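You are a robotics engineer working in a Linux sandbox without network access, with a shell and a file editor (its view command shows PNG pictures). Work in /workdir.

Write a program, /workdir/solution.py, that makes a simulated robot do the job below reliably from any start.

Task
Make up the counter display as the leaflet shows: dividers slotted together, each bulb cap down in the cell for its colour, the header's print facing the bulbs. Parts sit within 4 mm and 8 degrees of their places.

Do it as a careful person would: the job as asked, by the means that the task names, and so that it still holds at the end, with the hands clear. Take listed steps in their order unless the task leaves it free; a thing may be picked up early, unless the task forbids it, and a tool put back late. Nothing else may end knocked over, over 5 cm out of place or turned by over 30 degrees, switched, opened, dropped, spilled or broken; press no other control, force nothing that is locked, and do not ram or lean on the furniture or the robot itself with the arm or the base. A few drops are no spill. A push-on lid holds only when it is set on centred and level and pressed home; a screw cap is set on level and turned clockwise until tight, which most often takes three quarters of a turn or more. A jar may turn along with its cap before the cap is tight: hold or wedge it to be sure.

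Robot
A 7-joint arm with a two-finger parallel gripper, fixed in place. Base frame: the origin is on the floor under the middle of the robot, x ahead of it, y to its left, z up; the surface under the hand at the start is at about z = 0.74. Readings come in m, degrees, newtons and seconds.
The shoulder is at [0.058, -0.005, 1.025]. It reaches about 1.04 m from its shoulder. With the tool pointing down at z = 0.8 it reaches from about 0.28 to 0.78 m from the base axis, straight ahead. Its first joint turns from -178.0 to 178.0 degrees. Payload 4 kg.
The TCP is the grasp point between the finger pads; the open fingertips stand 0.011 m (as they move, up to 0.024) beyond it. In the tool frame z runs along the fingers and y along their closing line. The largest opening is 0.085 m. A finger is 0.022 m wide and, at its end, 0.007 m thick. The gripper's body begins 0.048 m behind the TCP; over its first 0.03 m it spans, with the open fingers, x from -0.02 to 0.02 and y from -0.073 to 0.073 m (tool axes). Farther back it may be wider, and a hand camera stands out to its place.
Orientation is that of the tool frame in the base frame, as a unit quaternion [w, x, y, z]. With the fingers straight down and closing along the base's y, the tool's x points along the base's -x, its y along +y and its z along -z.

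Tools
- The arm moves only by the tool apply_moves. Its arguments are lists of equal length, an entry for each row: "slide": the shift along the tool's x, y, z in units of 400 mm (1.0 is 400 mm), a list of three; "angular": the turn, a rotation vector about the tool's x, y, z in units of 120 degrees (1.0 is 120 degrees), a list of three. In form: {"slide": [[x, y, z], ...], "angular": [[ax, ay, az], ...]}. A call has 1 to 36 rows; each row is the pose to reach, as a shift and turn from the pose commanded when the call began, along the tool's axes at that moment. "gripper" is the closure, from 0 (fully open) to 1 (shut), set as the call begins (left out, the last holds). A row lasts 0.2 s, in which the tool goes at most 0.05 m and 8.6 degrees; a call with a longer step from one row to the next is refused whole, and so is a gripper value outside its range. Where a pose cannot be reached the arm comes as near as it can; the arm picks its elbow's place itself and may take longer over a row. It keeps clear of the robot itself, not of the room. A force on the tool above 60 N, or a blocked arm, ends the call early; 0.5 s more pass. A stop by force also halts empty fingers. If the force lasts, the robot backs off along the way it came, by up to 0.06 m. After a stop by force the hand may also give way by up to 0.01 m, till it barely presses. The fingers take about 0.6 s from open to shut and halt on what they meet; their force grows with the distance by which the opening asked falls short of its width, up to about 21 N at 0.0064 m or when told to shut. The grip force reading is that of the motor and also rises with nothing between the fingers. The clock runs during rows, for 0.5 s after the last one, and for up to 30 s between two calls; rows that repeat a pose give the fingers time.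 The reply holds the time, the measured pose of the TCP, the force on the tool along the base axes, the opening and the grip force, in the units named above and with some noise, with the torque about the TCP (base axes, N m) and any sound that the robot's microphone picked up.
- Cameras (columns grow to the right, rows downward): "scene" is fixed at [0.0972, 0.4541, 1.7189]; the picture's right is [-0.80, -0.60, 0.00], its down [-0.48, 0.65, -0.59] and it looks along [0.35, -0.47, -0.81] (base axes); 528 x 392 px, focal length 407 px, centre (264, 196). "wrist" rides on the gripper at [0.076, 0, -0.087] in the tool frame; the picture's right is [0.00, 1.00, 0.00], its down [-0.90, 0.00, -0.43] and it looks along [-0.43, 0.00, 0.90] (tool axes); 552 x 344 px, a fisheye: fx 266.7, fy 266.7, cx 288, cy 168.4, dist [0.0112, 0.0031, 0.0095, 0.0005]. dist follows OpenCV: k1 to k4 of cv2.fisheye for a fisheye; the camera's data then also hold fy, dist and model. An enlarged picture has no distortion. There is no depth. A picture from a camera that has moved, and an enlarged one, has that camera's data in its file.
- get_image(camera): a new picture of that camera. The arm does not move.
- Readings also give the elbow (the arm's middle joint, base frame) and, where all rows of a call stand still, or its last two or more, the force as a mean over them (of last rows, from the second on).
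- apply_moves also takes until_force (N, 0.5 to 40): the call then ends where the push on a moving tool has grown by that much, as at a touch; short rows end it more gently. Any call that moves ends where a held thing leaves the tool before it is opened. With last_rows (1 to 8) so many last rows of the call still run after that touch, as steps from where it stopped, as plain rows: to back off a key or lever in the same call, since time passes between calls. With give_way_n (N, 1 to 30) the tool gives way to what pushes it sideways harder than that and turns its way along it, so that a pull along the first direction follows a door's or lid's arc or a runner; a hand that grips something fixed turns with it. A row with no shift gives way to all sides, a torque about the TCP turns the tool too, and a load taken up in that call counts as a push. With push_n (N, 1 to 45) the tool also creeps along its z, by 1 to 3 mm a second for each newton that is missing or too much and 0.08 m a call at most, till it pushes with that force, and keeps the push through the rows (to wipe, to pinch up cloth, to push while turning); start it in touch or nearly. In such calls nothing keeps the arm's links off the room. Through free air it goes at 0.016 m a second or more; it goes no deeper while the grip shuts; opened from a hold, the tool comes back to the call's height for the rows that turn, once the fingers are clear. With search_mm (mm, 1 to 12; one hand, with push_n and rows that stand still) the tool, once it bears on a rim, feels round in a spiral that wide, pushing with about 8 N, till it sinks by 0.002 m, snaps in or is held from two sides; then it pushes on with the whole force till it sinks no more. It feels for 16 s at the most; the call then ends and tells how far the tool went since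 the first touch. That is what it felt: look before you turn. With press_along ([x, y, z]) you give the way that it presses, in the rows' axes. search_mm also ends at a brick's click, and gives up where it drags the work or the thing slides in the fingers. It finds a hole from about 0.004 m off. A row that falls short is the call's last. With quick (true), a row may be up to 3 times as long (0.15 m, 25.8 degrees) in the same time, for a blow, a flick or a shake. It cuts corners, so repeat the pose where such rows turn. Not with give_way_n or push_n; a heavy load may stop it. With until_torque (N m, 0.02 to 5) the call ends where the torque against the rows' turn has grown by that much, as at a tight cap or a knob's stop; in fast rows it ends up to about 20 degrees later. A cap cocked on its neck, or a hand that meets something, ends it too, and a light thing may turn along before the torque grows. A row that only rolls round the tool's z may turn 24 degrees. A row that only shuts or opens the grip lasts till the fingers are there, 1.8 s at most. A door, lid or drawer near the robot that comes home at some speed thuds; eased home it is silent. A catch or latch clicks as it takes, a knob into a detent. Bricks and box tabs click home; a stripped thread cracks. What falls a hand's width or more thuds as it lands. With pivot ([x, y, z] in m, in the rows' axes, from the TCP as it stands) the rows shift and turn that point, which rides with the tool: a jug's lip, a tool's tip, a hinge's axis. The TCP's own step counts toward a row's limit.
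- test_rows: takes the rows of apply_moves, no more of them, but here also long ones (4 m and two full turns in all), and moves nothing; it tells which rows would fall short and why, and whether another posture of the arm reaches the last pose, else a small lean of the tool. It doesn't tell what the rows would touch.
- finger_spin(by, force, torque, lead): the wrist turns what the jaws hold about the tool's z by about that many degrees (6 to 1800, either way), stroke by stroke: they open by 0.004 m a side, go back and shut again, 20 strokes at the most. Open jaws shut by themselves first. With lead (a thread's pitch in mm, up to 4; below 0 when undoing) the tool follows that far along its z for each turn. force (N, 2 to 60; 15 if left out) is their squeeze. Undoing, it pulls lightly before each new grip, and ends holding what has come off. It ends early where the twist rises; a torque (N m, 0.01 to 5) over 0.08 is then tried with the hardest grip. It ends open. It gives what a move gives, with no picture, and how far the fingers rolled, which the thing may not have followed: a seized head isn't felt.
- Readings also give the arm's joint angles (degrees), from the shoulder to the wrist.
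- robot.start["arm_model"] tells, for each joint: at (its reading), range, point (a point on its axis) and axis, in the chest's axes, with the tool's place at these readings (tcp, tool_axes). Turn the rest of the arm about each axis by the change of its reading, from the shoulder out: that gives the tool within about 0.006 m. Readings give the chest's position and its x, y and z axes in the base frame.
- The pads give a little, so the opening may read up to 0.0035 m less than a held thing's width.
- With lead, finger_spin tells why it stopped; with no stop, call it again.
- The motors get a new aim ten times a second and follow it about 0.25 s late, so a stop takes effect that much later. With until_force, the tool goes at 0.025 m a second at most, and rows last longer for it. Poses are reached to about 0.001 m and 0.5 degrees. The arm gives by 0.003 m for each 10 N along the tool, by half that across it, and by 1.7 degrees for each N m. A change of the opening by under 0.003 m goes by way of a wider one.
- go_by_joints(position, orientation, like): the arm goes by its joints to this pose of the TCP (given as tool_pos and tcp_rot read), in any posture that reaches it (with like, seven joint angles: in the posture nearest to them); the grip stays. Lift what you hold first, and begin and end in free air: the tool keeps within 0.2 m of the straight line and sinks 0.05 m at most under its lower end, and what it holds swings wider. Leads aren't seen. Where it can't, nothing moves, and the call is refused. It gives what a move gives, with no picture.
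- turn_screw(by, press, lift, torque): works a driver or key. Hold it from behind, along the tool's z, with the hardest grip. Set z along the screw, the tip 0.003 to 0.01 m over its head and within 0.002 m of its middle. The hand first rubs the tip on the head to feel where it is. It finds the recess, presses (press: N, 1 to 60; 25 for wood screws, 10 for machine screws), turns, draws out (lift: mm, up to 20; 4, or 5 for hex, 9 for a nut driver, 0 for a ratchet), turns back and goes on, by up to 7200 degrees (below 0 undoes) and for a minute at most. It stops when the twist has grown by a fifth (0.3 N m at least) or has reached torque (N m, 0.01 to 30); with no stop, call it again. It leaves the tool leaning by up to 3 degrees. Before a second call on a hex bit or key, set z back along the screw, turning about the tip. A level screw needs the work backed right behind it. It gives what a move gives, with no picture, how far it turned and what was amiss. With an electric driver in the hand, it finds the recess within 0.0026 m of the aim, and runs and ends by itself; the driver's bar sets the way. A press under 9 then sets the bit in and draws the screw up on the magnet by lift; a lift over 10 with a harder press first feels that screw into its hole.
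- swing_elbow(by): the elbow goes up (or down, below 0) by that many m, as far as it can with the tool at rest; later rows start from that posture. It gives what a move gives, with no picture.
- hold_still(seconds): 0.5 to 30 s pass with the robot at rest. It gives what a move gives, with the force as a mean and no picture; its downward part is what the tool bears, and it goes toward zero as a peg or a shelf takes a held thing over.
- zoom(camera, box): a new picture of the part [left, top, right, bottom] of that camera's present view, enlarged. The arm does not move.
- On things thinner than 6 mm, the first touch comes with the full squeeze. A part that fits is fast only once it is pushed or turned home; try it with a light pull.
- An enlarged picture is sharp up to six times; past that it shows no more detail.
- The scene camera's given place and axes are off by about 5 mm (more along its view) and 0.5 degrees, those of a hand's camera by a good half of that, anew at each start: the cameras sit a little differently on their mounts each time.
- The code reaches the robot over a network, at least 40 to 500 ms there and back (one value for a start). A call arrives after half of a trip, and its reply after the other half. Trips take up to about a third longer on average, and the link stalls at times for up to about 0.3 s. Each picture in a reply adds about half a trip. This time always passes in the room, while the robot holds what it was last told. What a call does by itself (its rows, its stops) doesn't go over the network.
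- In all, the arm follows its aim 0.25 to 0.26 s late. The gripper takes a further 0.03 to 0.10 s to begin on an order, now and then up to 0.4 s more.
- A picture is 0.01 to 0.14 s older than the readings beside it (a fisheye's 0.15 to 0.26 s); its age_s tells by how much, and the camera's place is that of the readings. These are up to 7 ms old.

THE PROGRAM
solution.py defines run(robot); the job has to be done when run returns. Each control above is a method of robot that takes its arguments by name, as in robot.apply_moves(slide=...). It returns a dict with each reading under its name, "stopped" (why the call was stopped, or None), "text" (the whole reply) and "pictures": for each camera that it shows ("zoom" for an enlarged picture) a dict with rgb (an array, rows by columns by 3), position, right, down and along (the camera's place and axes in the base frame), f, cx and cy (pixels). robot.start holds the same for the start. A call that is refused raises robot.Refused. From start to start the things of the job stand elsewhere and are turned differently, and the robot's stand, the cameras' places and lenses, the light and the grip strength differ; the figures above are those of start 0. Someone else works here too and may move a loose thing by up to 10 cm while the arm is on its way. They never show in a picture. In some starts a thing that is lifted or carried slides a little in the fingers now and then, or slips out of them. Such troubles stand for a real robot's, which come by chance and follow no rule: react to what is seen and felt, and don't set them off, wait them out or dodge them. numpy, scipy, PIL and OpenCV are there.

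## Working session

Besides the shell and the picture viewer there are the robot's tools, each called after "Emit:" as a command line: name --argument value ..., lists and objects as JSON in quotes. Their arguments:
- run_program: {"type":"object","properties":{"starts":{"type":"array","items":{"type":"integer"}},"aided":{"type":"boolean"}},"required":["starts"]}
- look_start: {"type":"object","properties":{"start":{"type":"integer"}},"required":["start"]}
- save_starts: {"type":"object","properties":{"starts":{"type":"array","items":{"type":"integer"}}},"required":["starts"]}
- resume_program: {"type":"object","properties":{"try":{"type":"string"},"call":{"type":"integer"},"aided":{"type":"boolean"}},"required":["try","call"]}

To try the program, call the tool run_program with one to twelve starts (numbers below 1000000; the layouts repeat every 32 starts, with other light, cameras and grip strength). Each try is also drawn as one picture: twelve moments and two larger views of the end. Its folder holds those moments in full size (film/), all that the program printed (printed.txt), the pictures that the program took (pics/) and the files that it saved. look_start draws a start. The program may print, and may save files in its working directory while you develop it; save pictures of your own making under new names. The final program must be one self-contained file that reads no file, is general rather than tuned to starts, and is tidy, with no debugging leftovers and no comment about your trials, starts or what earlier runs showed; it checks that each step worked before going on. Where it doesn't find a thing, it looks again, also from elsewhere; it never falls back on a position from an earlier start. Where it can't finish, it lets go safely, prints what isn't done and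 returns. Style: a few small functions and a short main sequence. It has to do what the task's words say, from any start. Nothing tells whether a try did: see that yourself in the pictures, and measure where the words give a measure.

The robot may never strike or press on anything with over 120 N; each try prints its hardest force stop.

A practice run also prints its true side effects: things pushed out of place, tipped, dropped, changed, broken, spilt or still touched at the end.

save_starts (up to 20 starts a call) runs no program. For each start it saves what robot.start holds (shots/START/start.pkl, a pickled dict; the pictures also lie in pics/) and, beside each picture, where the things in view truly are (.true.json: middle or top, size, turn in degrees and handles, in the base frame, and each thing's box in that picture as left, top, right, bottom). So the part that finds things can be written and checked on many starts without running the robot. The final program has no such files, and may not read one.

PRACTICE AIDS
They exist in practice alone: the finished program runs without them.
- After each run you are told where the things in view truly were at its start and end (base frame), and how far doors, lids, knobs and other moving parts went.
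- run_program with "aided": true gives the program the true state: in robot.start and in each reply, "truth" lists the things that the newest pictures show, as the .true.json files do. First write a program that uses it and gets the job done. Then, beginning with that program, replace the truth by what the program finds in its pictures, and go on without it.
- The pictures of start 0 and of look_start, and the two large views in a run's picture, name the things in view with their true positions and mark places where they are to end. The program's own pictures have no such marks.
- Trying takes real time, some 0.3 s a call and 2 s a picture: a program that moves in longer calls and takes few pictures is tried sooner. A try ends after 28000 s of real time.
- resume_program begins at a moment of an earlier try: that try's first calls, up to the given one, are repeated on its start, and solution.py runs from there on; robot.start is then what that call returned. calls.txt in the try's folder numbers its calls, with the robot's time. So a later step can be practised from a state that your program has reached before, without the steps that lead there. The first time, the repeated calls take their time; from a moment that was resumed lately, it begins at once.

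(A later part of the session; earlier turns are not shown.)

```bash
cd /workdir; ls; wc -l src/*.py; md5sum /tmp/final_053.py solution.py; cat src/g_cards.py
```

```text
build.py
dev
ends
lg.sh
mont.py
pics
runs
shots
solution.py
src
start0
v
  145 src/a_head.py
  145 src/b_view.py
  195 src/c_arm.py
  246 src/d_find.py
  192 src/e_job.py
   78 src/f_put.py
  147 src/g_cards.py
  161 src/h_bulbs.py
  151 src/h_stray.py
   97 src/i_seat.py
   38 src/z_main.py
 1595 total
48a31b69f71c976c6e3a77be27407de6  /tmp/final_053.py
5d24bf70baf193b629d08bca4b4379fb  solution.py


# ---------------------------------------------------------------- dividers and header

CARD_GAP = 0.019
# How a card is pinched: the grip's depth, the depth of the line that the hand leans about, its leans, its opening.
PINCHES = {"header": (0.014, 0.007, range(-18, 19, 3), CARD_GAP),
           "standing": (0.011, 0.016, range(-30, 31, 3), CARD_GAP),
           "out of its slot": (0.011, 0.016, range(-30, 31, 3), 0.011),
           "lying": (0.011, 0.026, (-50, -45), 0.031)}
ASTRIDE = shift(0, 0.009, -0.018)  # from the pinch to where the fingers have both edges of a lying divider between them
GRIP_OFFSETS = {"long divider": np.arange(-0.091, 0.1, 0.013), "short divider": (-0.062, -0.014, 0, 0.014, 0.062),
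                "header": np.arange(-0.108, 0.11, 0.012)}


def card_outline(kind):
    length, _, height = CARD_SIZE[kind]
    return strokes(box(-length / 2, length / 2, -height, 0), 8)[:, 0] @ turn(X, 90)[:3, :3].T


def plan_card_grip(bench, slot, card, seat, pinch):
    """Chooses how to hold a card: (tool in the card's frame, the hand's lean across the card, its seat), or None.
    The lean keeps the hand off the header or brings the card within reach; the card follows it once lifted."""
    kind, (depth, hinge, rolls, opening) = RACK_SLOTS[slot], PINCHES[pinch]
    length, _, height = CARD_SIZE[kind]
    at_card, at_tray = bench.obstacles(slot), bench.obstacles(slot, walls=False)
    wide, narrow = hand_outline(opening), hand_outline(CARD_GAP)
    outline, rise = card_outline(kind), HOVER - seat[2, 3] + height

    def poses(offset, side, pitch, roll, flip):
        grip = shift(offset, 0, -depth) @ turn(Y, pitch) @ turn(UP, side) @ DOWN @ shift(z=-tips(0))
        return grip, shift(z=-hinge) @ turn(X, roll) @ shift(z=hinge), seat @ turn(UP, flip)

    def costs(offset, side, pitch, roll, flip):
        yield 60 * abs(offset) + 0.7 * abs(pitch) + 0.6 * abs(roll)
        yield 500 * abs(offset) if kind == "header" else sight(offset, side, pitch)
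        yield placing(offset, side, pitch, flip)
        grip, lean, place = poses(offset, side, pitch, roll, flip)
        pick = card @ lean @ (ASTRIDE if pinch == "lying" else shift()) @ grip
        yield max(strain(pick), strain(pick @ shift(z=-0.045)), strain(shift(z=0.03) @ pick))
        yield abs(twist(pick) - twist(bench.tray @ place @ grip)) / 60
        yield crowding(np.r_[placed(pick, wide), placed(pick @ shift(z=-0.045), wide),
                             placed(shift(z=0.03) @ card @ lean, outline)], at_card)

    @functools.cache
    def sight(offset, side, pitch):
        grip = poses(offset, side, pitch, 0, 0)[0]
        end = max(placed(inv(grip), [length / 2 * X, -length / 2 * X]), key=lambda point: point[0])
        slant = np.degrees(np.arctan2(CAMERA[0] - end[0], end[2] - CAMERA[2]))
        return 0.3 * abs(slant - 3) if -6 < slant < 25 else 25

    @functools.cache
    def placing(offset, side, pitch, flip):
        grip, _, place = poses(offset, side, pitch, 0, flip)
        down = bench.tray @ place @ grip
        return max(strain(down), strain(shift(z=rise) @ down)) + crowding(placed(down, narrow), at_tray)

    best = cheapest(itertools.product(GRIP_OFFSETS[kind], (0, 180), range(-35, 36, 5), rolls,
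                                      (0,) if kind == "header" else (0, 180)), costs)
    return best and poses(*best)


def find_header_end(bench, slot):
    """Looks closely at one end of the header, as neither shows once the hand is over its middle."""
    card = bench.card(slot)
    for target in sorted(placed(card, [0.087 * X, -0.087 * X]), key=lambda point: -norm(point - bench.tray[:3, 3])):
        view = look_at(bench, target, 0.17)
        seen = fit_card(view, "header", card)
        seen = seen if seen is None else fit_ends(view, "header", seen)
        DEV.card(seen, "header") #DEV
        if seen is not None:
            bench.rack = seen @ inv(card) @ bench.rack
            return True
    return False


def search_dividers(view, bench, yaws):
    """Finds the rack by its dividers. Its last place is favoured, lest a missing one pass for a shift by one slot."""
    found = [(favour * score, rack) for half, favour in ((0.01, 1.2), (0.14, 1.0))
             for score, rack in search_rack(view, bench.slots[:-1], bench.rack[:2, 3], half, yaws, 0.002)]
    return sorted(found, key=lambda entry: -entry[0])


def spot_divider(view, kind, card):
    """Refines a divider's pose in the rack. After a slip it may stand shifted, or in a trough beside its slot."""
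    marks = np.arange(-0.19, 0.19, 0.002)
    for guess in (card, card @ shift(y=-0.021), card @ shift(y=0.021)):
        seen = fit_card(view, kind, guess)
        if seen is not None and apart(seen, guess) < 0.012:
            tan = sample(view.tan(), view.pixels(placed(seen, grid(marks, (-0.001, 0, 0.001))))).max(0)
            covered = [tan[np.abs(marks - mark) < CARD_SIZE[kind][0] / 2].sum() - 100 * abs(mark) for mark in marks]
            return seen @ shift(marks[np.argmax(covered)])
    return card


def find_card(bench, slot):
    """Looks for the rack from above, by the cards that are still in it. Returns the card's pose, or None."""
    header, yaws = slot == LAST_SLOT, bearing(bench.rack[:, 0]) + np.arange(-40, 41, 2)
    if header and find_header_end(bench, slot):
        return bench.card(slot)
    ahead = placed(bench.card(slot), -0.03 * header * Y)
    for distance, angle in ((0.28, None), (0.36, 90), (0.36, 270)):
        view = look_at(bench, ahead, distance, angle)
        found = search_header(view, ahead[:2], yaws) if header else search_dividers(view, bench, yaws)
        trace('   rack', [round(float(s), 2) for s, _ in found], found and apart(found[0][1], bench.rack)) #DEV
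        if found and found[0][0] > 0.27:
            bench.rack = found[0][1]
            if not header:
                return spot_divider(view, RACK_SLOTS[slot], bench.card(slot))
            if find_header_end(bench, slot):
                return bench.card(slot)
    return None


def lift_card(arm, kind, pose, held):
    """Pinches a card at the tool's pose and lifts it; held is the card's pose in the tool frame. True if it came."""
    if arm.feel(pose) and 0.0012 < arm.grip(0) < 0.009:
        arm.load = placed(held, card_outline(kind))
        if arm.line(shift(z=0.03) @ arm.pose, 0.008):
            return True
    let_go(arm, CARD_GAP)
    return False


def take_card(bench, slot, seat):
    """Lifts the card out of the rack. Returns its seat and its pose in the tool frame, or None."""
    arm, kind, found = bench.arm, RACK_SLOTS[slot], find_card(bench, slot)
    if found is None:
        return None
    trace('   from slot', (placed(inv(bench.card(slot)), found[:3, 3]) * 1000).round(1)) #DEV
    in_slot = apart(found, bench.card(slot)) < 0.007
    pinch = "header" if kind == "header" else "standing" if in_slot else "out of its slot"
    plan = plan_card_grip(bench, slot, found, seat, pinch)
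    if plan is None:
        raise Unfinished(f"a {kind} is out of reach")
    grip, lean, place = plan
    arm.travel(found @ lean @ grip @ shift(z=-0.045), PINCHES[pinch][3])
    view = arm.look()
    card = fit_card(view, kind, found)
    if card is None or apart(card, found) > 0.01:
        return None
    seen = None if kind == "header" else fit_ends(view, kind, card)
    card = card if seen is None else seen
    DEV.card(card, kind) #DEV
    if in_slot:
        bench.rack = card @ inv(bench.card(slot)) @ bench.rack
    return (place, inv(grip)) if lift_card(arm, kind, card @ lean @ grip, inv(grip)) else None
```

```bash
cd /workdir; cat dev/t_spotdiv.py; cat build.py; cat src/z_main.py
```

```text
from lib import *
from multiprocessing import Pool
cv2.setNumThreads(1)
m=module()
def job(d):
    L=open(d).read(); r,s=map(int,re.search(r'(\d+)_start(\d+)',d).groups()); out=[]
    k=re.search(r'TRAY \[.*?\] \S+ \[(.*?)\](?: \[(.*?)\])?',L)
    if not k or not k[2]: return out
    mount,gains=np.array(k[1].split(),float),np.array(k[2].split(),float)
    R={x[0]:x for x in record(r,s)}; lines=L.split('\n'); done=0
    T0=[t for x in R.values() for t in x[3].get('truth') or [] if 'header' in t['name']]
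    if not T0: return out
    order=[0.042,0.084,0.0,-0.042,-0.084]; head=T0[0]
    for a,b in zip(lines,lines[1:]):
        if 'seated ends' in b: done+=1
        if 'not seated' in b: done-=1
        if 'get_image' in a and b.startswith('   rack') and done<5:
            n=int(re.search(r'#(\d+)',a)[1]); q=R[n][3]; T=q.get('truth') or []
            head=([t for t in T if 'header' in t['name']] or [head])[0]
            slot=order[done]; kind=m.RACK_SLOTS[slot]
            rng=np.random.default_rng(n)
            rack=m.standing(*head['centre'][:2],head['yaw'])@m.shift(0,-0.1235)
            card=rack@m.in_rack(slot)@m.standing(*rng.uniform(-.002,.002,2),rng.uniform(-1,1))
            D=[t for t in T if t['name']==kind and np.linalg.norm((np.array(t['centre'])-card[:3,3])[:2])<0.05 and abs(m.placed(m.inv(card),t['centre'])[1])<0.034]
            seen=m.spot_divider(m.View(q['pictures']['wrist'],mount,gains),kind,card)
            t=D[0] if D else None
            err=None if t is None else (m.placed(m.inv(seen),t['centre'])[1]*1000, (t['yaw']-m.bearing(seen[:,0])+90)%180-90, m.placed(m.inv(seen),t['centre'])[0]*1000, m.placed(m.inv(card),t['centre'])[0]*1000)
            out.append((f'{r}:{s}:{n}',seen is card,t and t['tilt'],t and round(m.placed(m.inv(card),t['centre'])[1]*1000),round(m.placed(m.inv(card),seen[:3,3])[1]*1000),err and np.round(err,1)))
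    return out
if __name__=='__main__':
    with Pool(2) as p: R=sum(p.map(job,[d for d in sorted(glob.glob('/workdir/runs/*/log.txt')) if int(d.split('/')[-2][:3])>=44]),[])
    N=[r for r in R if r[2] is not None and r[2]<3 and abs(r[3])<6]
    E=np.array([r[5] for r in N]); print(len(R),len(N),'unrefined',sum(r[1] for r in N),'err mean',E.mean(0),'sd',E.std(0),'max',np.abs(E).max(0))
    print('along unrefined',sum(abs(r[5][2]-r[5][3])<0.2 for r in N))
    for r in R:
        if r[5] is not None and np.abs(r[5][:3]).max()>4: print(r)
import sys; sys.path.insert(0,'/workdir/dev')
from lib import source
if len(sys.argv)>1 and sys.argv[1]=='final':
    t=source()
else:
    t=source(True)+(open(sys.argv[1]).read() if len(sys.argv)>1 else '')
    t+='''

import sys; sys.path.insert(0,'/workdir/dev')
import wrap as DEV
trace=DEV.trace
_run=run
def run(robot):
    import traceback,time
    t0=time.time()
    try: _run(DEV.Rec(robot))
    except Exception: traceback.print_exc(file=sys.stdout)
    print('calls',DEV.REC.n,'real s',round(time.time()-t0))
'''
compile(t,'solution.py','exec'); open('/workdir/solution.py','w').write(t); print(len(t.splitlines()),'lines')


# ---------------------------------------------------------------- the job

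def make_up_display(bench):
    survey(bench)
    read_leaflet(bench)
    find_rack(bench)
    top = FLOOR + CARD_SIZE["long divider"][2]
    for slot, y in ((0.042, CELL / 2), (0.084, -CELL / 2)):
        set_card(bench, slot, shift(0, y, top))
    for slot, x in ((0.0, -CELL), (-0.042, 0), (-0.084, CELL)):
        set_card(bench, slot, shift(x, 0, top) @ turn(UP, 90))
    for row in np.reshape(bench.plan, (3, 4)):
        for colour in row:
            set_bulb(bench, colour)
        check_bulbs(bench)
    set_card(bench, LAST_SLOT, shift(0, HEADER_SLOT, SEAT + CARD_SIZE["header"][2]))


def withdraw(bench):
    """Sets down what the hand still holds and raises the hand clear of everything."""
    arm = bench.arm
    with contextlib.suppress(Unfinished, Slipped, arm.robot.Refused):
        if len(arm.load):
            put_aside(bench)
    with contextlib.suppress(Unfinished, arm.robot.Refused):
        look_at(bench, arm.pose[:3, 3] * [1, 1, 0] + TABLE * UP, 0.4)


def run(robot):
    bench = Bench(Arm(robot))
    try:
        make_up_display(bench)
    except Exception as trouble:
        left = [RACK_SLOTS[slot] for slot in bench.slots] + ["bulb"] * (len(CELLS) - bench.filled)
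        print(f"Not finished: {trouble}. Not in place:", ", ".join(f"{left.count(k)} x {k}" for k in sorted(set(left))))
        withdraw(bench)
```

```bash
cd /workdir; cat src/e_job.py src/f_put.py src/i_seat.py
```

```text
# ---------------------------------------------------------------- what is known of the bench

class Bench:
    """Where the things stand, as last seen."""

    def __init__(self, arm):
        self.arm = arm
        self.tray = self.rack = self.leaflet = self.plan = None
        self.slots, self.loose, self.seated, self.filled = list(RACK_SLOTS), [], [], 0

    def card(self, slot):
        return self.rack @ in_rack(slot)

    def bulbs(self, colour):
        """The loose bulbs of a colour, the handiest first. Those printed on the leaflet do not count."""
        centres = [centre for c, centre in self.loose if c == colour and norm(centre - SHOULDER) < 0.9
                   and clearance(centre[None], self.arm.keep_off) > 0]
        return sorted(centres, key=lambda centre: norm((centre - self.tray[:3, 3])[:2]) - 20 * centre[2])

    def forget(self, centre):
        self.loose = [entry for entry in self.loose if norm((entry[1] - centre)[:2]) > 1.2 * GLOBE]

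    def obstacles(self, but=None, walls=True, margin=0.005):
        """What the hand must keep off, each with a margin, but for the card of a slot or the bulb of a cell."""
        solids = [solid(shift(z=TABLE), (-2, -2, -1), (2, 2, 0.4 * margin)), *self.arm.keep_off]
        solids += [card_solid(RACK_SLOTS[slot], self.card(slot), margin) for slot in self.slots if slot != but]
        solids += [card_solid(kind, self.tray @ seat, 0.0) for kind, seat in self.seated]
        solids += [bulb_solid(shift(*centre), 0.004) for _, centre in self.loose]
        solids += [bulb_solid(self.tray @ in_cell(cell), 0.0) for cell in CELLS[:self.filled] if cell != but]
        if walls:
            solids += [solid(self.tray, (x0, y0, 0), (x1, y1, top), 0.6 * margin) for x0, x1, y0, y1, top in TRAY_PARTS]
        return solids

    def note_bulbs(self, view):
        """Updates the loose bulbs: those that the view shows, and those that it should show but does not."""
        seen, kept = spot_bulbs(view), []
        for colour, centre in self.loose:
            pixel, sight = view.pixels(centre), unit(centre - view.origin)
            again = any(colour == c and norm(np.cross(sight, other - view.origin)) < GLOBE for c, other in seen)
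            gone = view.shows(pixel, 5) and sample(view.table(), pixel[None, None])[0, 0] > 0.5
            if not again and not gone:
                kept.append((colour, centre))
        self.loose = kept + [(colour, at_rest(view, centre)) for colour, centre in seen]
        for cell in CELLS[:self.filled]:
            self.forget(placed(self.tray, cell))


def in_rack(slot):
    return shift(0, slot, RACK_FOOT + CARD_SIZE[RACK_SLOTS[slot]][2])


def in_cell(cell):
    return shift(*cell) @ shift(z=SEAT + STEM)


def bulb_solid(bulb, margin):
    return solid(bulb, (0, 0, -STEM), (0, 0, 0), GLOBE + margin)


def card_solid(kind, card, margin):
    length, thickness, height = CARD_SIZE[kind]
    return solid(card, (-length / 2, -thickness / 2, -height), (length / 2, thickness / 2, 0), margin)


def at_rest(view, centre):
    """Moves a globe along its line of sight to the height of a standing or a lying bulb, if it is near that."""
    z = min(TABLE + STEM, TABLE + GLOBE, key=lambda z: abs(z - centre[2]))
    return view.at_height(view.pixels(centre), z) if abs(z - centre[2]) < 0.02 else centre


def crowding(points, solids):
    """A cost for coming too near the obstacles."""
    gap = clearance(points, solids)
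    return np.inf if gap < -0.004 else 8000 * max(0.0, 0.002 - gap)


def look_at(bench, target, distance, angle=None, slant=0):
    """A picture of the target from above, from farther off if the hand would meet the header in the rack.
    Unless told otherwise, the wrist turns as little as it can."""
    arm, hand = bench.arm, hand_outline(bench.arm.opening)
    header = [] if bench.rack is None else [card_solid("header", bench.card(LAST_SLOT), 0.015)]
    angle = np.clip(arm.joints[6] + 180, 30, 330) if angle is None else angle
    while clearance(placed(viewpoint(target, distance, angle, slant), hand), header) < 0:
        distance += 0.01
        trace('NOTE higher look', distance) #DEV
    arm.travel(viewpoint(target, distance, angle, slant))
    return arm.look()


def looks_along(bench, pose, distance):
    """Pictures from above in which the pose's x axis runs from side to side: the handier way round, then the other."""
    first, now = (bearing(pose[:3, 0]) - bearing(pose[:3, 3] - SHOULDER) - 90) % 180, bench.arm.joints[6] + 180
    for angle in sorted((first, first + 180), key=lambda angle: (not 20 < angle < 340, abs(angle - now))):
        yield look_at(bench, pose[:3, 3], distance, np.clip(angle, 20, 340))


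def overviews(arm):
    """Pictures of the whole bench: the first one, then new ones with the arm out of the way on either side."""
    yield View(arm.robot.start["pictures"]["scene"])
    for azimuth in (-40, 70):
        arm.travel(from_polar(azimuth, 0.38, 1.08, azimuth + 180, 0, 0, 0))
        yield View(arm.robot.get_image(camera="scene")["pictures"]["scene"])


def survey(bench):
    """Finds the tray. The pad that holds spare bulbs looks much like it, so the one nearer the rack is tried first."""
    arm, middle = bench.arm, (0.35, 0.15)
    for scene in overviews(arm):
        rack = search_rack(scene, bench.slots[:-1], middle, 0.7, np.arange(0, 360, 4), 0.004)[0][1]
        guesses = [pose for score, pose in search_tray(scene, middle, 0.6, np.arange(0, 180, 4), 0.004) if score > 0.18]
        for guess in sorted(guesses, key=lambda pose: norm((pose - rack)[:2, 3])):
            view = look_at(bench, placed(guess, FLOOR * UP), 0.33)
            found = search_tray(view, guess[:2, 3], 0.15, np.arange(0, 180, 3), 0.003)
            for (_, pose), flip in itertools.product(found, (0, 180)):
                bench.tray, _ = fit_tray([view], pose @ turn(UP, flip), arm.mount, slack=1.0)
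                if bench.tray is not None and calibrate(bench):
                    return
    raise Unfinished("the tray was not found")


def find_rack(bench):
    """Finds the full rack by its dividers, and which way round it stands by the header's print."""
    slots, header = bench.slots[:-1], in_rack(LAST_SLOT)
    for angle, scene in zip((None, 90, 270), overviews(bench.arm)):
        guess = search_rack(scene, slots, bench.tray[:2, 3], 0.45, np.arange(0, 360, 4), 0.004)[0][1]
        view = look_at(bench, placed(guess, RACK_FOOT * UP), 0.38, angle)
        for score, rack in search_rack(view, slots, guess[:2, 3], 0.18, np.arange(0, 360, 2), 0.003)[:1]:
            bench.rack = max(rack, rack @ turn(UP, 180), key=lambda rack: print_share(view, rack @ header))
            trace('RACK', score, print_share(view, bench.rack @ header), bench.rack[:2, 3], bearing(bench.rack[:, 0])) #DEV
            if score > 0.3 and print_share(view, bench.rack @ header) > 0.2:
                return
    raise Unfinished("the rack was not found")


def calibrate(bench):
    """Works out, from four looks at the tray, where it stands, and the mount and the cast of the hand's camera."""
    arm, middle = bench.arm, placed(bench.tray, FLOOR * UP)
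    aside = turn(UP, bearing(middle - SHOULDER))[:3, 1]
    shots = [(315, 0.30, 0.0, 18), (225, 0.26, 0.06, 0), (135, 0.28, -0.06, -10), (45, 0.30, 0.0, 18)]
    views = [look_at(bench, middle + off * aside, distance, angle, slant)
             for angle, distance, off, slant in (shots if arm.joints[6] > 0 else shots[::-1])]
    tray, mount = fit_tray(views, bench.tray, arm.mount, slack=1.0, reaches=(9, 4, 2, 2))
    if tray is not None:
        bench.tray, arm.mount, arm.gains = tray, mount, colour_gains(views, tray)
        trace('TRAY', tray[:2, 3], bearing(tray[:, 0]), mount, arm.gains) #DEV
        for view in views:
            bench.note_bulbs(View(view.picture, mount, arm.gains))
    return tray is not None


def find_tray(bench):
    """Looks for the tray from above, around where it last stood. Returns the view that showed it."""
    yaws = bearing(bench.tray[:, 0]) + np.arange(-45, 46, 2)
    for distance, angle in ((0.33, None), (0.42, 90), (0.42, 270)):
        view = look_at(bench, placed(bench.tray, FLOOR * UP), distance, angle)
        for _, guess in search_tray(view, bench.tray[:2, 3], 0.14, yaws, 0.003, bench.filled):
            tray, _ = fit_tray([view], guess, bench.arm.mount, bench.filled, reaches=(9, 4, 2))
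            if tray is not None:
                bench.tray = tray
                return view
    raise Unfinished("the tray was not found again")


def read_leaflet(bench):
    """Reads the plan of colours, looking beyond the tray in one direction after another."""
    offset = placed(bench.tray, FLOOR * UP) - SHOULDER
    for azimuth, slant in itertools.product((-12, -28, 5, 25), (25, 15)):
        target = SHOULDER + placed(turn(UP, azimuth), offset + 0.2 * unit(offset * [1, 1, 0]))
        found = read_plan(look_at(bench, target, 0.38 - slant / 800, 25 if bench.arm.joints[6] < 0 else 335, slant))
        if found:
            bench.plan, leaflet = found
            face = leaflet @ shift(z=PLAN_HEIGHT) @ turn(X, -LEAFLET_LEAN)
            bench.arm.keep_off = [solid(face, (-0.342, 0, -0.045), (0.078, 0.15, 0.257), 0.008)]
            trace('PLAN', ''.join(c[0] for c in bench.plan)) #DEV
            return
    raise Unfinished("the leaflet's plan was not found")


def find_bulbs(bench, colour):
    """Looks over the table, first on the side away from the rack, until a bulb of the colour is known."""
    start = bearing(bench.tray[:3, 3] - SHOULDER)
    way = np.sign(wrap(start - bearing(bench.rack[:3, 3] - SHOULDER)))
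    for radius, azimuth in itertools.product((0.52, 0.36, 0.66), (35, 65, 10, 90, -20, -50)):
        if bench.bulbs(colour):
            return bench.bulbs(colour)
        target = SHOULDER + placed(turn(UP, start + way * azimuth), (radius, 0, TABLE + STEM - SHOULDER[2]))
        if clearance(target[None], bench.arm.keep_off) > 0.05:
            bench.note_bulbs(look_at(bench, target, 0.36, 90 if bench.arm.joints[6] < 0 else 270))
        trace('BULBS', [(c[0], p.round(3).tolist()) for c, p in bench.loose]) #DEV
    raise Unfinished(f"no {colour} bulb was found")


# ---------------------------------------------------------------- putting a thing into the tray

EASY_REACH = 0.48


def aim(bench, seat, held, outline, measure):
    """Carries the thing in the hand over its seat in the tray's frame and looks at both. held is its pose in
    the tool frame, and is returned as refined by measure(view, pose)."""
    arm = bench.arm
    for looked_from_above in (False, True):
        arm.load = placed(held, outline)
        arm.travel(shift(z=HOVER - placed(seat, outline)[:, 2].min()) @ bench.tray @ seat @ inv(held))
        view = arm.look()
        tray, seen = fit_tray([view], bench.tray, arm.mount, bench.filled)[0], measure(view, view.tool @ held)
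        trace('   held', None if seen is None else (inv(held) @ inv(view.tool) @ seen)[:3, 3], 'tray', None if tray is None else (inv(bench.tray) @ tray)[:2, 3]) #DEV
        DEV.held(view.tool, held, seen) #DEV
        held = held if seen is None else inv(view.tool) @ seen
        bench.tray = bench.tray if tray is None else tray
        if tray is not None or looked_from_above:
            return held
        find_tray(bench)


def put(bench, seat, held, outline, entry, measure):
    """Lowers the thing in the hand to its seat; entry is how far above it the thing may first touch.
    True once it is down, with the hand still shut."""
    arm = bench.arm
    for width in (4, 5, 7, 9):
        held = aim(bench, seat, held, outline, measure)
        down = bench.tray @ seat @ inv(held)
        if arm.feel(shift(z=entry + 0.004) @ down):
            arm.trim(shift(z=entry + 0.004) @ down)
            arm.feel(shift(z=-entry - 0.008) @ arm.pose, 5.0, 0.003)
        trace('   short of seat', arm.measured[2, 3] - down[2, 3]) #DEV
        for options in ({}, {}, {"search_mm": width}):
            if 0.005 < arm.measured[2, 3] - down[2, 3] < entry:
                arm.press(**options)
                trace('NOTE pressed', len(options), round((arm.measured[2, 3] - down[2, 3]) * 1000)) #DEV
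        if arm.measured[2, 3] - down[2, 3] < 0.005:
            return True
        arm.line(shift(z=0.015) @ arm.pose)
    return False


def free_spot(bench):
    """Looks for a roomy place on the table that is easy to reach: near the hand, else farther to either side."""
    step, spots = 0.005, []
    for azimuth in bearing(bench.arm.pose[:3, 3] - SHOULDER) + np.array([0, -25, 25]):
        target = SHOULDER + placed(turn(UP, azimuth), (EASY_REACH, 0, TABLE - SHOULDER[2]))
        view = look_at(bench, target, 0.4)
        bare, places = view.from_above(view.table(), target, 0.3, TABLE, step)
        room = step * cv2.distanceTransform(np.pad(bare > 0.5, 1).astype(np.uint8), cv2.DIST_L2, 5)[1:-1, 1:-1]
        merit = np.minimum(room, 0.09) - 2.5 * (norm((places - SHOULDER)[..., :2], axis=-1) - EASY_REACH) ** 2
        spots.append((merit.max(), places.reshape(-1, 3)[merit.argmax()]))
        trace('NOTE free spot', spots[-1], room.ravel()[merit.argmax()]) #DEV
        if merit.max() > 0.055:
            break
    return max(spots, key=lambda entry: entry[0])[1]


def put_aside(bench):
    """Lowers the thing in the hand onto a free part of the table, and lets go."""
    arm = bench.arm
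    carried = turn(UP, -bearing(arm.pose[:3, 3] - SHOULDER)) @ shift(*-arm.pose[:3, 3]) @ arm.pose
    spot = free_spot(bench)
    pose = turn(UP, bearing(spot - SHOULDER)) @ carried
    arm.travel(shift(*spot + (0.07 - placed(pose, arm.load)[:, 2].min()) * UP) @ pose)
    arm.feel(shift(*spot + 0.025 * UP) @ pose, 6.0)
    let_go(arm, arm.opening + 0.015)


def let_go(arm, width):
    """Opens a little and draws the fingers out."""
    arm.load = arm.load[:0]
    arm.grip(width)
    arm.line(shift(z=0.02) @ arm.pose @ shift(z=-0.03))


# ---------------------------------------------------------------- seating the cards

def stands_seated(bench, kind, seat):
    """Looks from the side, where a raised end shows as a shift of the divider's top edge."""
    card = bench.tray @ seat
    sides = [card @ shift(y=y) @ turn(UP, 90) for y in (0.13, -0.13)]
    view = next(looks_along(bench, min(sides, key=lambda side: abs(norm(side[:3, 3] - SHOULDER) - 0.5)), 0.19))
    tray, _ = fit_tray([view], bench.tray, bench.arm.mount)
    card = card if tray is None else tray @ seat
    seen = fit_card(view, kind, card)
    ends = np.outer((-0.5, 0.5), CARD_SIZE[kind][0] * X)
    trace('   seated ends', None if seen is None else (placed(inv(card) @ seen, ends)[:, 1] * 1000).round(1)) #DEV
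    return seen is not None and np.abs(placed(inv(card) @ seen, ends)[:, 1]).max() < 0.007


def seat_divider(bench, kind, seat, held):
    """Puts the divider in the hand into the tray, and lifts it again if it is not down at both ends."""
    arm, entry = bench.arm, RIM - FLOOR if kind == "long divider" else CARD_SIZE[kind][2]
    for _ in range(3):
        if not put(bench, seat, held, card_outline(kind), entry, lambda view, card: fit_ends(view, kind, card)):
            break
        let_go(arm, 0.013)
        if stands_seated(bench, kind, seat):
            return
        trace('NOTE divider not seated') #DEV
        pinch = bench.tray @ seat @ inv(held)
        arm.travel(pinch @ shift(z=-0.045), CARD_GAP)
        if not lift_card(arm, kind, pinch, held):
            raise Slipped(f"a {kind} could not be lifted again")
    raise Unfinished(f"a {kind} would not go in")


def ease_header_in(bench, seat, held):
    """Lowers the header before the tray's back wall, leans it on the wall and eases it down into the slot. Where a
    corner bears on the slot's end, the moment about the bottom edge tells which way to go. True once it is down."""
    arm, (along, back) = bench.arm, bench.tray[:3, :2].T
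    down = bench.tray @ seat @ inv(held)
    lever = down[:3, 3] - placed(bench.tray @ seat, -CARD_SIZE["header"][2] * UP)
    before = shift(*(BACK_RIM - SEAT - 0.006) * UP - 0.005 * back) @ down
    if not arm.feel(before, 2.5):
        return False
    arm.trim(before)
    arm.line(shift(*0.009 * back) @ arm.pose, 0.003)
    for _ in range(40):
        offset = (arm.measured - down)[:3, 3]
        if offset[2] < 0.024 or abs(offset @ along) > 0.015:
            break
        arm.follow([shift(z=-0.002) @ arm.pose] * 3)
        moment = (arm.torque + np.cross(lever, arm.force)) @ back
        trace('   header at', ((arm.measured - down)[:3, 3] @ bench.tray[:3, :3] * 1000).round(1), arm.force, round(moment, 2)) #DEV
        if arm.force[2] > 5 or (arm.force[2] > 1.5 and abs(moment) > 0.22):
            trace('NOTE header sidestep', np.sign(moment)) #DEV
            lifted = shift(z=0.004) @ arm.pose
            arm.follow([lifted] + [shift(*0.004 * np.sign(moment) * along) @ lifted] * 2)
    arm.feel(shift(z=-0.028) @ arm.pose)
    trace('   short of seat', arm.measured[2, 3] - down[2, 3]) #DEV
    return arm.measured[2, 3] - down[2, 3] < 0.012


def seat_header(bench, seat, held):
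    """Puts the header in the hand into its slot, rests it on the back wall and checks that its print shows."""
    arm = bench.arm
    for _ in range(4):
        aim(bench, seat, held, card_outline("header"), lambda view, card: None)
        if ease_header_in(bench, seat, held):
            arm.line(shift(*0.002 * bench.tray[:3, 1]) @ arm.pose, 0.001)
            trace('   leaned', ((arm.measured @ held - bench.tray @ seat)[:3, 3] @ bench.tray[:3, :3] * 1000).round(1), arm.force) #DEV
            let_go(arm, 0.013)
            view = next(looks_along(bench, bench.tray @ shift(0, -CELL, FLOOR) @ turn(UP, 90), 0.36))
            trace('NOTE header print', print_share(view, bench.tray @ seat)) #DEV
            if print_share(view, bench.tray @ seat) < 0.1:
                raise Unfinished("the header's print is not seen behind the bulbs")
            return
        arm.line(shift(z=0.04) @ arm.pose, 0.01)
    raise Unfinished("the header would not go in")


def set_card(bench, slot, seat):
    """Takes the card from its slot in the rack to its seat in the tray, and goes after it if it slips."""
    kind = RACK_SLOTS[slot]
    for attempt in range(8):
        try:
            strip = find_stray(bench, slot, min(attempt, 2)) if attempt and kind != "header" else None
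            taken = take_card(bench, slot, seat) if strip is None else take_stray(bench, slot, strip, seat)
            if taken is None:
                continue
            seat_header(bench, *taken) if kind == "header" else seat_divider(bench, kind, *taken)
            bench.slots.remove(slot)
            bench.seated.append((kind, seat))
            return
        except Slipped as trouble:
            print(f"Going after a {kind} again: {trouble}.")
            trace('NOTE card slipped') #DEV
            let_go(bench.arm, CARD_GAP)
    raise Unfinished(f"a {kind} could not be taken")
```

```bash
cd /workdir; cat src/a_head.py src/b_view.py
```

```text
"""Makes up the counter display: the dividers, the bulbs by the leaflet's plan, then the header card."""
import contextlib
import functools
import heapq
import itertools

import cv2
import numpy as np
from numpy.linalg import inv, norm
from scipy.optimize import least_squares
from scipy.spatial.transform import Rotation

X, Y, UP = np.eye(3)
TABLE = 0.74

# The tray's frame lies under the middle of its cells: x along the rows, y toward the header's slot.
CELL, HOLE_RADIUS = 0.062, 0.0136
SEAT, FLOOR, RIM, BACK_RIM = TABLE + 0.004, TABLE + 0.022, TABLE + 0.0405, TABLE + 0.0585
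TRAY_SIDE, TRAY_FRONT, TRAY_BACK, HEADER_SLOT = 0.131, -0.0968, 0.1038, 0.09825
TRAY_PARTS = [(-TRAY_SIDE, TRAY_SIDE, TRAY_FRONT, TRAY_BACK, FLOOR), (-TRAY_SIDE, TRAY_SIDE, TRAY_FRONT, -0.093, RIM),
              (-TRAY_SIDE, -0.124, TRAY_FRONT, TRAY_BACK, RIM), (0.124, TRAY_SIDE, TRAY_FRONT, TRAY_BACK, RIM),
              (-TRAY_SIDE, TRAY_SIDE, 0.093, TRAY_BACK, RIM), (-TRAY_SIDE, TRAY_SIDE, 0.1, TRAY_BACK, BACK_RIM)]
CELLS = [((column - 1.5) * CELL, (1 - row) * CELL, 0.0) for row in range(3) for column in range(4)]

# A card's frame lies in the middle of its top edge, x along it. Sizes are length, thickness, height.
CARD_SIZE = {"long divider": (0.254, 0.0027, 0.026), "short divider": (0.184, 0.0027, 0.026),
             "header": (0.244, 0.0025, 0.150)}
NOTCHES = {"long divider": (-CELL, 0, CELL), "short divider": (-CELL / 2, CELL / 2)}  # in the top, in the bottom edge
RACK_FOOT, RACK_TOP, CHAMFER = TABLE + 0.008, TABLE + 0.018, 0.0015
RACK_SLOTS = {-0.084: "short divider", -0.042: "short divider", 0.0: "short divider",
              0.042: "long divider", 0.084: "long divider", 0.125: "header"}
LAST_SLOT = max(RACK_SLOTS)

# A bulb's frame lies in the middle of its globe, z away from the cap.
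GLOBE, STEM, CAP_RADIUS = 0.0225, 0.050, 0.013
LYING, LEANING = 76, 50  # its tilt flat on the table, and the tilt taken for one that rests on something else
HUES = {"red": (4, 16), "yellow": (54, 13), "green": (112, 26), "blue": (216, 16)}
TRAY_TINT = (1.04, 1.0, 0.93)  # the tray's cream, in the light that the hues are given for
CONTRASTS = {"red": (1, -1, 0), "yellow": (1, 0, -1), "green": (0, 1, -1.45), "blue": (0, -1, 1)}

# The leaflet's frame lies under the middle of its plan "from above", x to the reader's right.
PLAN_PITCH, PLAN_HEIGHT, LEAFLET_LEAN = 0.0211, TABLE + 0.0435, 30


class Unfinished(Exception):
    """A step could not be done."""


class Slipped(Exception):
    """The thing in the hand has left it."""


# ---------------------------------------------------------------- geometry

def unit(v):
    return v / np.maximum(norm(v, axis=-1, keepdims=True), 1e-12)


def bearing(v):
    return np.degrees(np.arctan2(v[1], v[0]))


def wrap(degrees):
    return (degrees + 180) % 360 - 180


def shift(x=0.0, y=0.0, z=0.0):
    pose = np.eye(4)
    pose[:3, 3] = x, y, z
    return pose


def turn(axis, degrees=1.0):
    pose = np.eye(4)
    pose[:3, :3] = cv2.Rodrigues(np.asarray(axis, float) * np.radians(degrees))[0]
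    return pose


def turn_of(pose):
    return Rotation.from_matrix(pose[:3, :3]).as_rotvec(degrees=True)


def standing(x, y, yaw):
    return shift(x, y) @ turn(UP, yaw)


def placed(pose, points):
    return np.asarray(points, float) @ pose[:3, :3].T + pose[:3, 3]


def between(a, b, share):
    step = inv(a) @ b
    return a @ shift(*step[:3, 3] * share) @ turn(turn_of(step), share)


def apart(a, b):
    """How far two poses differ, in m, with a degree counted as a millimetre."""
    return max(norm(a[:3, 3] - b[:3, 3]), norm(turn_of(inv(a) @ b)) / 1000)


def box(x0, x1, y0, y1, z=0.0):
    return np.array([[x0, y0, z], [x1, y0, z], [x1, y1, z], [x0, y1, z]])


def grid(xs, ys, z=0.0):
    return np.array([[(x, y, z) for x in xs] for y in ys])


def ring(radius, count):
    angles = np.arange(count) * 2 * np.pi / count
    return radius * np.c_[np.cos(angles), np.sin(angles), np.zeros(count)]


def strokes(corners, count):
    """Short strokes (pairs of points) spread along each side of a polygon."""
    shares = (np.arange(count)[:, None, None] + np.array([[0.5], [0.6]])) / count
    return np.concatenate([a + shares * (b - a) for a, b in zip(corners, np.roll(corners, -1, 0))])


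def solid(pose, low, high, rounding=0.0):
    """An obstacle: a box between two corners in the given frame, grown by the rounding."""
    return pose @ shift(*np.add(low, high) / 2), np.subtract(high, low) / 2, rounding


def clearance(points, solids):
    least, columns = np.inf, np.vstack([points.T, np.ones(len(points))])
    for pose, half, rounding in solids:
        beyond = np.abs(inv(pose)[:3] @ columns) - half[:, None]
        depth = beyond.max(0).min()
        if depth - rounding < least:
            least = min(least, (depth if depth < 0 else norm(beyond.clip(0), axis=0).min()) - rounding)
    return least


def cheapest(options, costs):
    """The option that costs least, or None. costs(*option) yields its costs, the quickly known ones first."""
    queue = [(0.0, i, option, costs(*option)) for i, option in enumerate(options)]
    while queue[0][0] < np.inf:
        total, i, option, rest = queue[0]
        cost = next(rest, None)
        if cost is None:
            trace('GRIP', option, total) #DEV
            return option
        heapq.heapreplace(queue, (total + cost, i, option, rest))
    return None


# ---------------------------------------------------------------- pictures

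def sample(image, pixels):
    return cv2.remap(image, pixels.astype(np.float32), None, cv2.INTER_LINEAR, borderMode=cv2.BORDER_REPLICATE)


class View:
    """A picture with its camera. The mount is the camera's shift and turn in its own axes; the gains undo its cast."""

    def __init__(self, picture, mount=np.zeros(6), gains=1.0):
        self.picture = picture
        self.rgb = cv2.GaussianBlur(np.float32(picture["rgb"] / 255 * gains), (0, 0), 0.7)
        self.hsv = cv2.split(cv2.cvtColor(self.rgb, cv2.COLOR_RGB2HSV))
        self.centre = np.array([picture["cx"], picture["cy"]]) - 0.5
        self.remount(mount)

    def remount(self, mount):
        axes = np.array([self.picture[key] for key in ("right", "down", "along")], float)
        self.origin = self.picture["position"] + mount[:3] @ axes
        self.axes = turn(mount[3:])[:3, :3] @ axes
        return self

    def _bend(self, angle):
        return 1 + sum(k * angle ** (2 * i + 2) for i, k in enumerate(self.picture["dist"]))

    def pixels(self, points):
        local = (points - self.origin) @ self.axes.T
        if self.picture.get("model") == "fisheye":
            angle = np.arctan2(np.hypot(local[..., :1], local[..., 1:2]), local[..., 2:])
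            flat = unit(local[..., :2]) * angle * self._bend(angle)
        else:
            flat = local[..., :2] / np.maximum(local[..., 2:], 1e-3)
        return flat * self.picture["f"] + self.centre

    def rays(self, pixels):
        flat = (np.asarray(pixels, float) - self.centre) / self.picture["f"]
        if self.picture.get("model") != "fisheye":
            return unit(np.concatenate([flat, np.ones_like(flat[..., :1])], -1)) @ self.axes
        bent = angle = norm(flat, axis=-1, keepdims=True)
        for _ in range(6):
            angle = bent / self._bend(angle)
        return np.concatenate([unit(flat) * np.sin(angle), np.cos(angle)], -1) @ self.axes

    def at_height(self, pixels, z):
        rays = self.rays(pixels)
        return self.origin + rays * (z - self.origin[2]) / np.minimum(rays[..., 2:], -1e-3)

    def shows(self, pixels, margin=2, rows=None):
        return ((pixels >= margin) & (pixels < (self.rgb.shape[1] - margin, rows or len(self.rgb) - margin))).all(-1)

    def from_above(self, image, centre, half, z, step):
        """The image as a square map of the plane at height z, with the place of each map pixel."""
        ticks = np.arange(-round(half / step), round(half / step) + 1) * step
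        x, y = np.meshgrid(centre[0] + ticks, centre[1] + ticks)
        places = np.dstack([x, y, np.full_like(x, z)])
        pixels = self.pixels(places)
        return sample(image, pixels) * self.shows(pixels, 0), places

    def tinted(self, hue, width, saturation=0.25, value=0.2):
        h, s, v = self.hsv
        return ((np.abs(wrap(h - hue)) < width) & (s > saturation) & (v > value)).astype(np.float32)

    def table(self):
        return self.tinted(160, 14, 0.25, 0.1)

    def pale(self):
        grey = self.rgb.min(2)
        return np.minimum(grey / np.percentile(grey, 99), 1.0).astype(np.float32)

    def uncovered(self):
        """One where nothing of a bulb, a divider or the hand is near, else not a number."""
        covered = sum(self.tinted(*hue, 0.4, 0.45) for hue in HUES.values()) + self.tinted(35, 13, 0.35)
        covered[FINGER_ROW - 10:] += self.hsv[2][FINGER_ROW - 10:] < 0.25
        return np.where(cv2.dilate(covered, np.ones((3, 3))) > 0, np.nan, 1).astype(np.float32)

    def card_tone(self, kind):
        """An image in which the edge of such a card is bright."""
        image = self.rgb @ np.float32((1, 0, 0) if kind == "header" else (1, 0, -1))
        image[FINGER_ROW:] = np.nan
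        return image

    def tan(self):
        return np.clip(6 * (self.rgb[..., 0] - self.rgb[..., 2]), 0, 1) * self.tinted(35, 13, 0.15)

    def tan_face(self):
        """Where a divider's face shows. Turned up to the light, it may be overexposed to a pale yellow."""
        bleached = (self.picture["rgb"][..., 0] > 245) * (self.hsv[1] < 0.45) * self.tinted(55, 15, 0.12)
        tinted = np.maximum(self.tinted(35, 13, 0.15), bleached)
        return np.clip((6 + 10 * bleached) * (self.rgb[..., 0] - self.rgb[..., 2] - 0.13), 0, 1) * tinted


def search(view, layers, centre, half, yaws, step):
    """Lays a pattern over the view near the centre. A layer is (image, height, extent, bright shapes,
    dark shapes). Returns the best fitting separate poses as (contrast, pose), the best first."""
    size = round(0.19 / step)
    maps = [view.from_above(image, centre, half + size * step, z, step) for image, z, *_ in layers]
    scores = []
    for yaw in yaws:
        score = 0
        for (plan, _), (_, _, extent, bright, dark) in zip(maps, layers):
            pattern = np.zeros((2 * size + 1, 2 * size + 1), np.float32)
            for sign, shape in [(-1, extent)] + [(1, s) for s in bright] + [(-1, s) for s in dark]:
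                corners = placed(turn(UP, yaw), shape)[:, :2] / step + size
                cv2.fillPoly(pattern, [np.round(corners * 16).astype(np.int32)], sign, shift=4)
            pattern = (pattern > 0) / (pattern > 0).sum() - (pattern < 0) / (pattern < 0).sum()
            score = score + cv2.matchTemplate(plan, pattern.astype(np.float32), cv2.TM_CCORR) / len(layers)
        scores.append(score)
    best, which = np.max(scores, 0), np.argmax(scores, 0)
    places = maps[0][1][size:-size, size:-size]
    found = []
    while len(found) < 3 and best.max() > 0:
        at = np.unravel_index(best.argmax(), best.shape)
        found.append((best[at], standing(*places[at][:2], yaws[which[at]])))
        best[norm(places - places[at], axis=-1) < 0.15] = 0
    return found


def find_edges(image, marks, reach):
    """For strokes in pixels, the nearby edges that are bright on their left: places, normals, whether found."""
    normals = unit(marks[:, 1] - marks[:, 0])[:, ::-1] * [1, -1]
    offsets = np.arange(-reach - 1, reach + 1.01, 0.25)
    profiles = sample(image, marks[:, None, 0] + offsets[:, None] * normals[:, None])
    slopes, offsets = np.nan_to_num(profiles[:, 8:] - profiles[:, :-8]), offsets[4:-4]
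    steepest, peaks = slopes.max(1, keepdims=True), offsets[slopes.argmax(1)]
    weights = np.maximum(slopes - 0.6 * steepest, 1e-9) * (np.abs(offsets - peaks[:, None]) < 1.6)
    places = marks[:, 0] + normals * (weights @ offsets / weights.sum(1))[:, None]
    inside = ((places > 1.5) & (places < np.array(image.shape[::-1]) - 2.5)).all(1)
    return places, normals, inside & (steepest[:, 0] > 0.04) & (np.abs(peaks) < reach)


def fit(images, model, spread, reaches=(6, 3, 2)):
    """Fits an outline to the images' edges. model(x) gives its strokes in each image; x starts at zero and
    is expected within the spread. Returns x and, for each stroke, whether it lies on an edge."""
    x = np.zeros(len(spread))
    for reach in reaches:
        edges = [find_edges(image, marks, reach) for image, marks in zip(images, model(x * spread))]
        places, normals, found = (np.concatenate(part) for part in zip(*edges))

        def misses(x):
            return ((np.concatenate(model(x * spread))[:, 0] - places) * normals).sum(1) * found

        x = least_squares(lambda x: np.r_[misses(x), 0.3 * x], x, loss="cauchy", f_scale=reach / 4, max_nfev=12).x
    return x * spread, found & (np.abs(misses(x)) < 1.0)
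```

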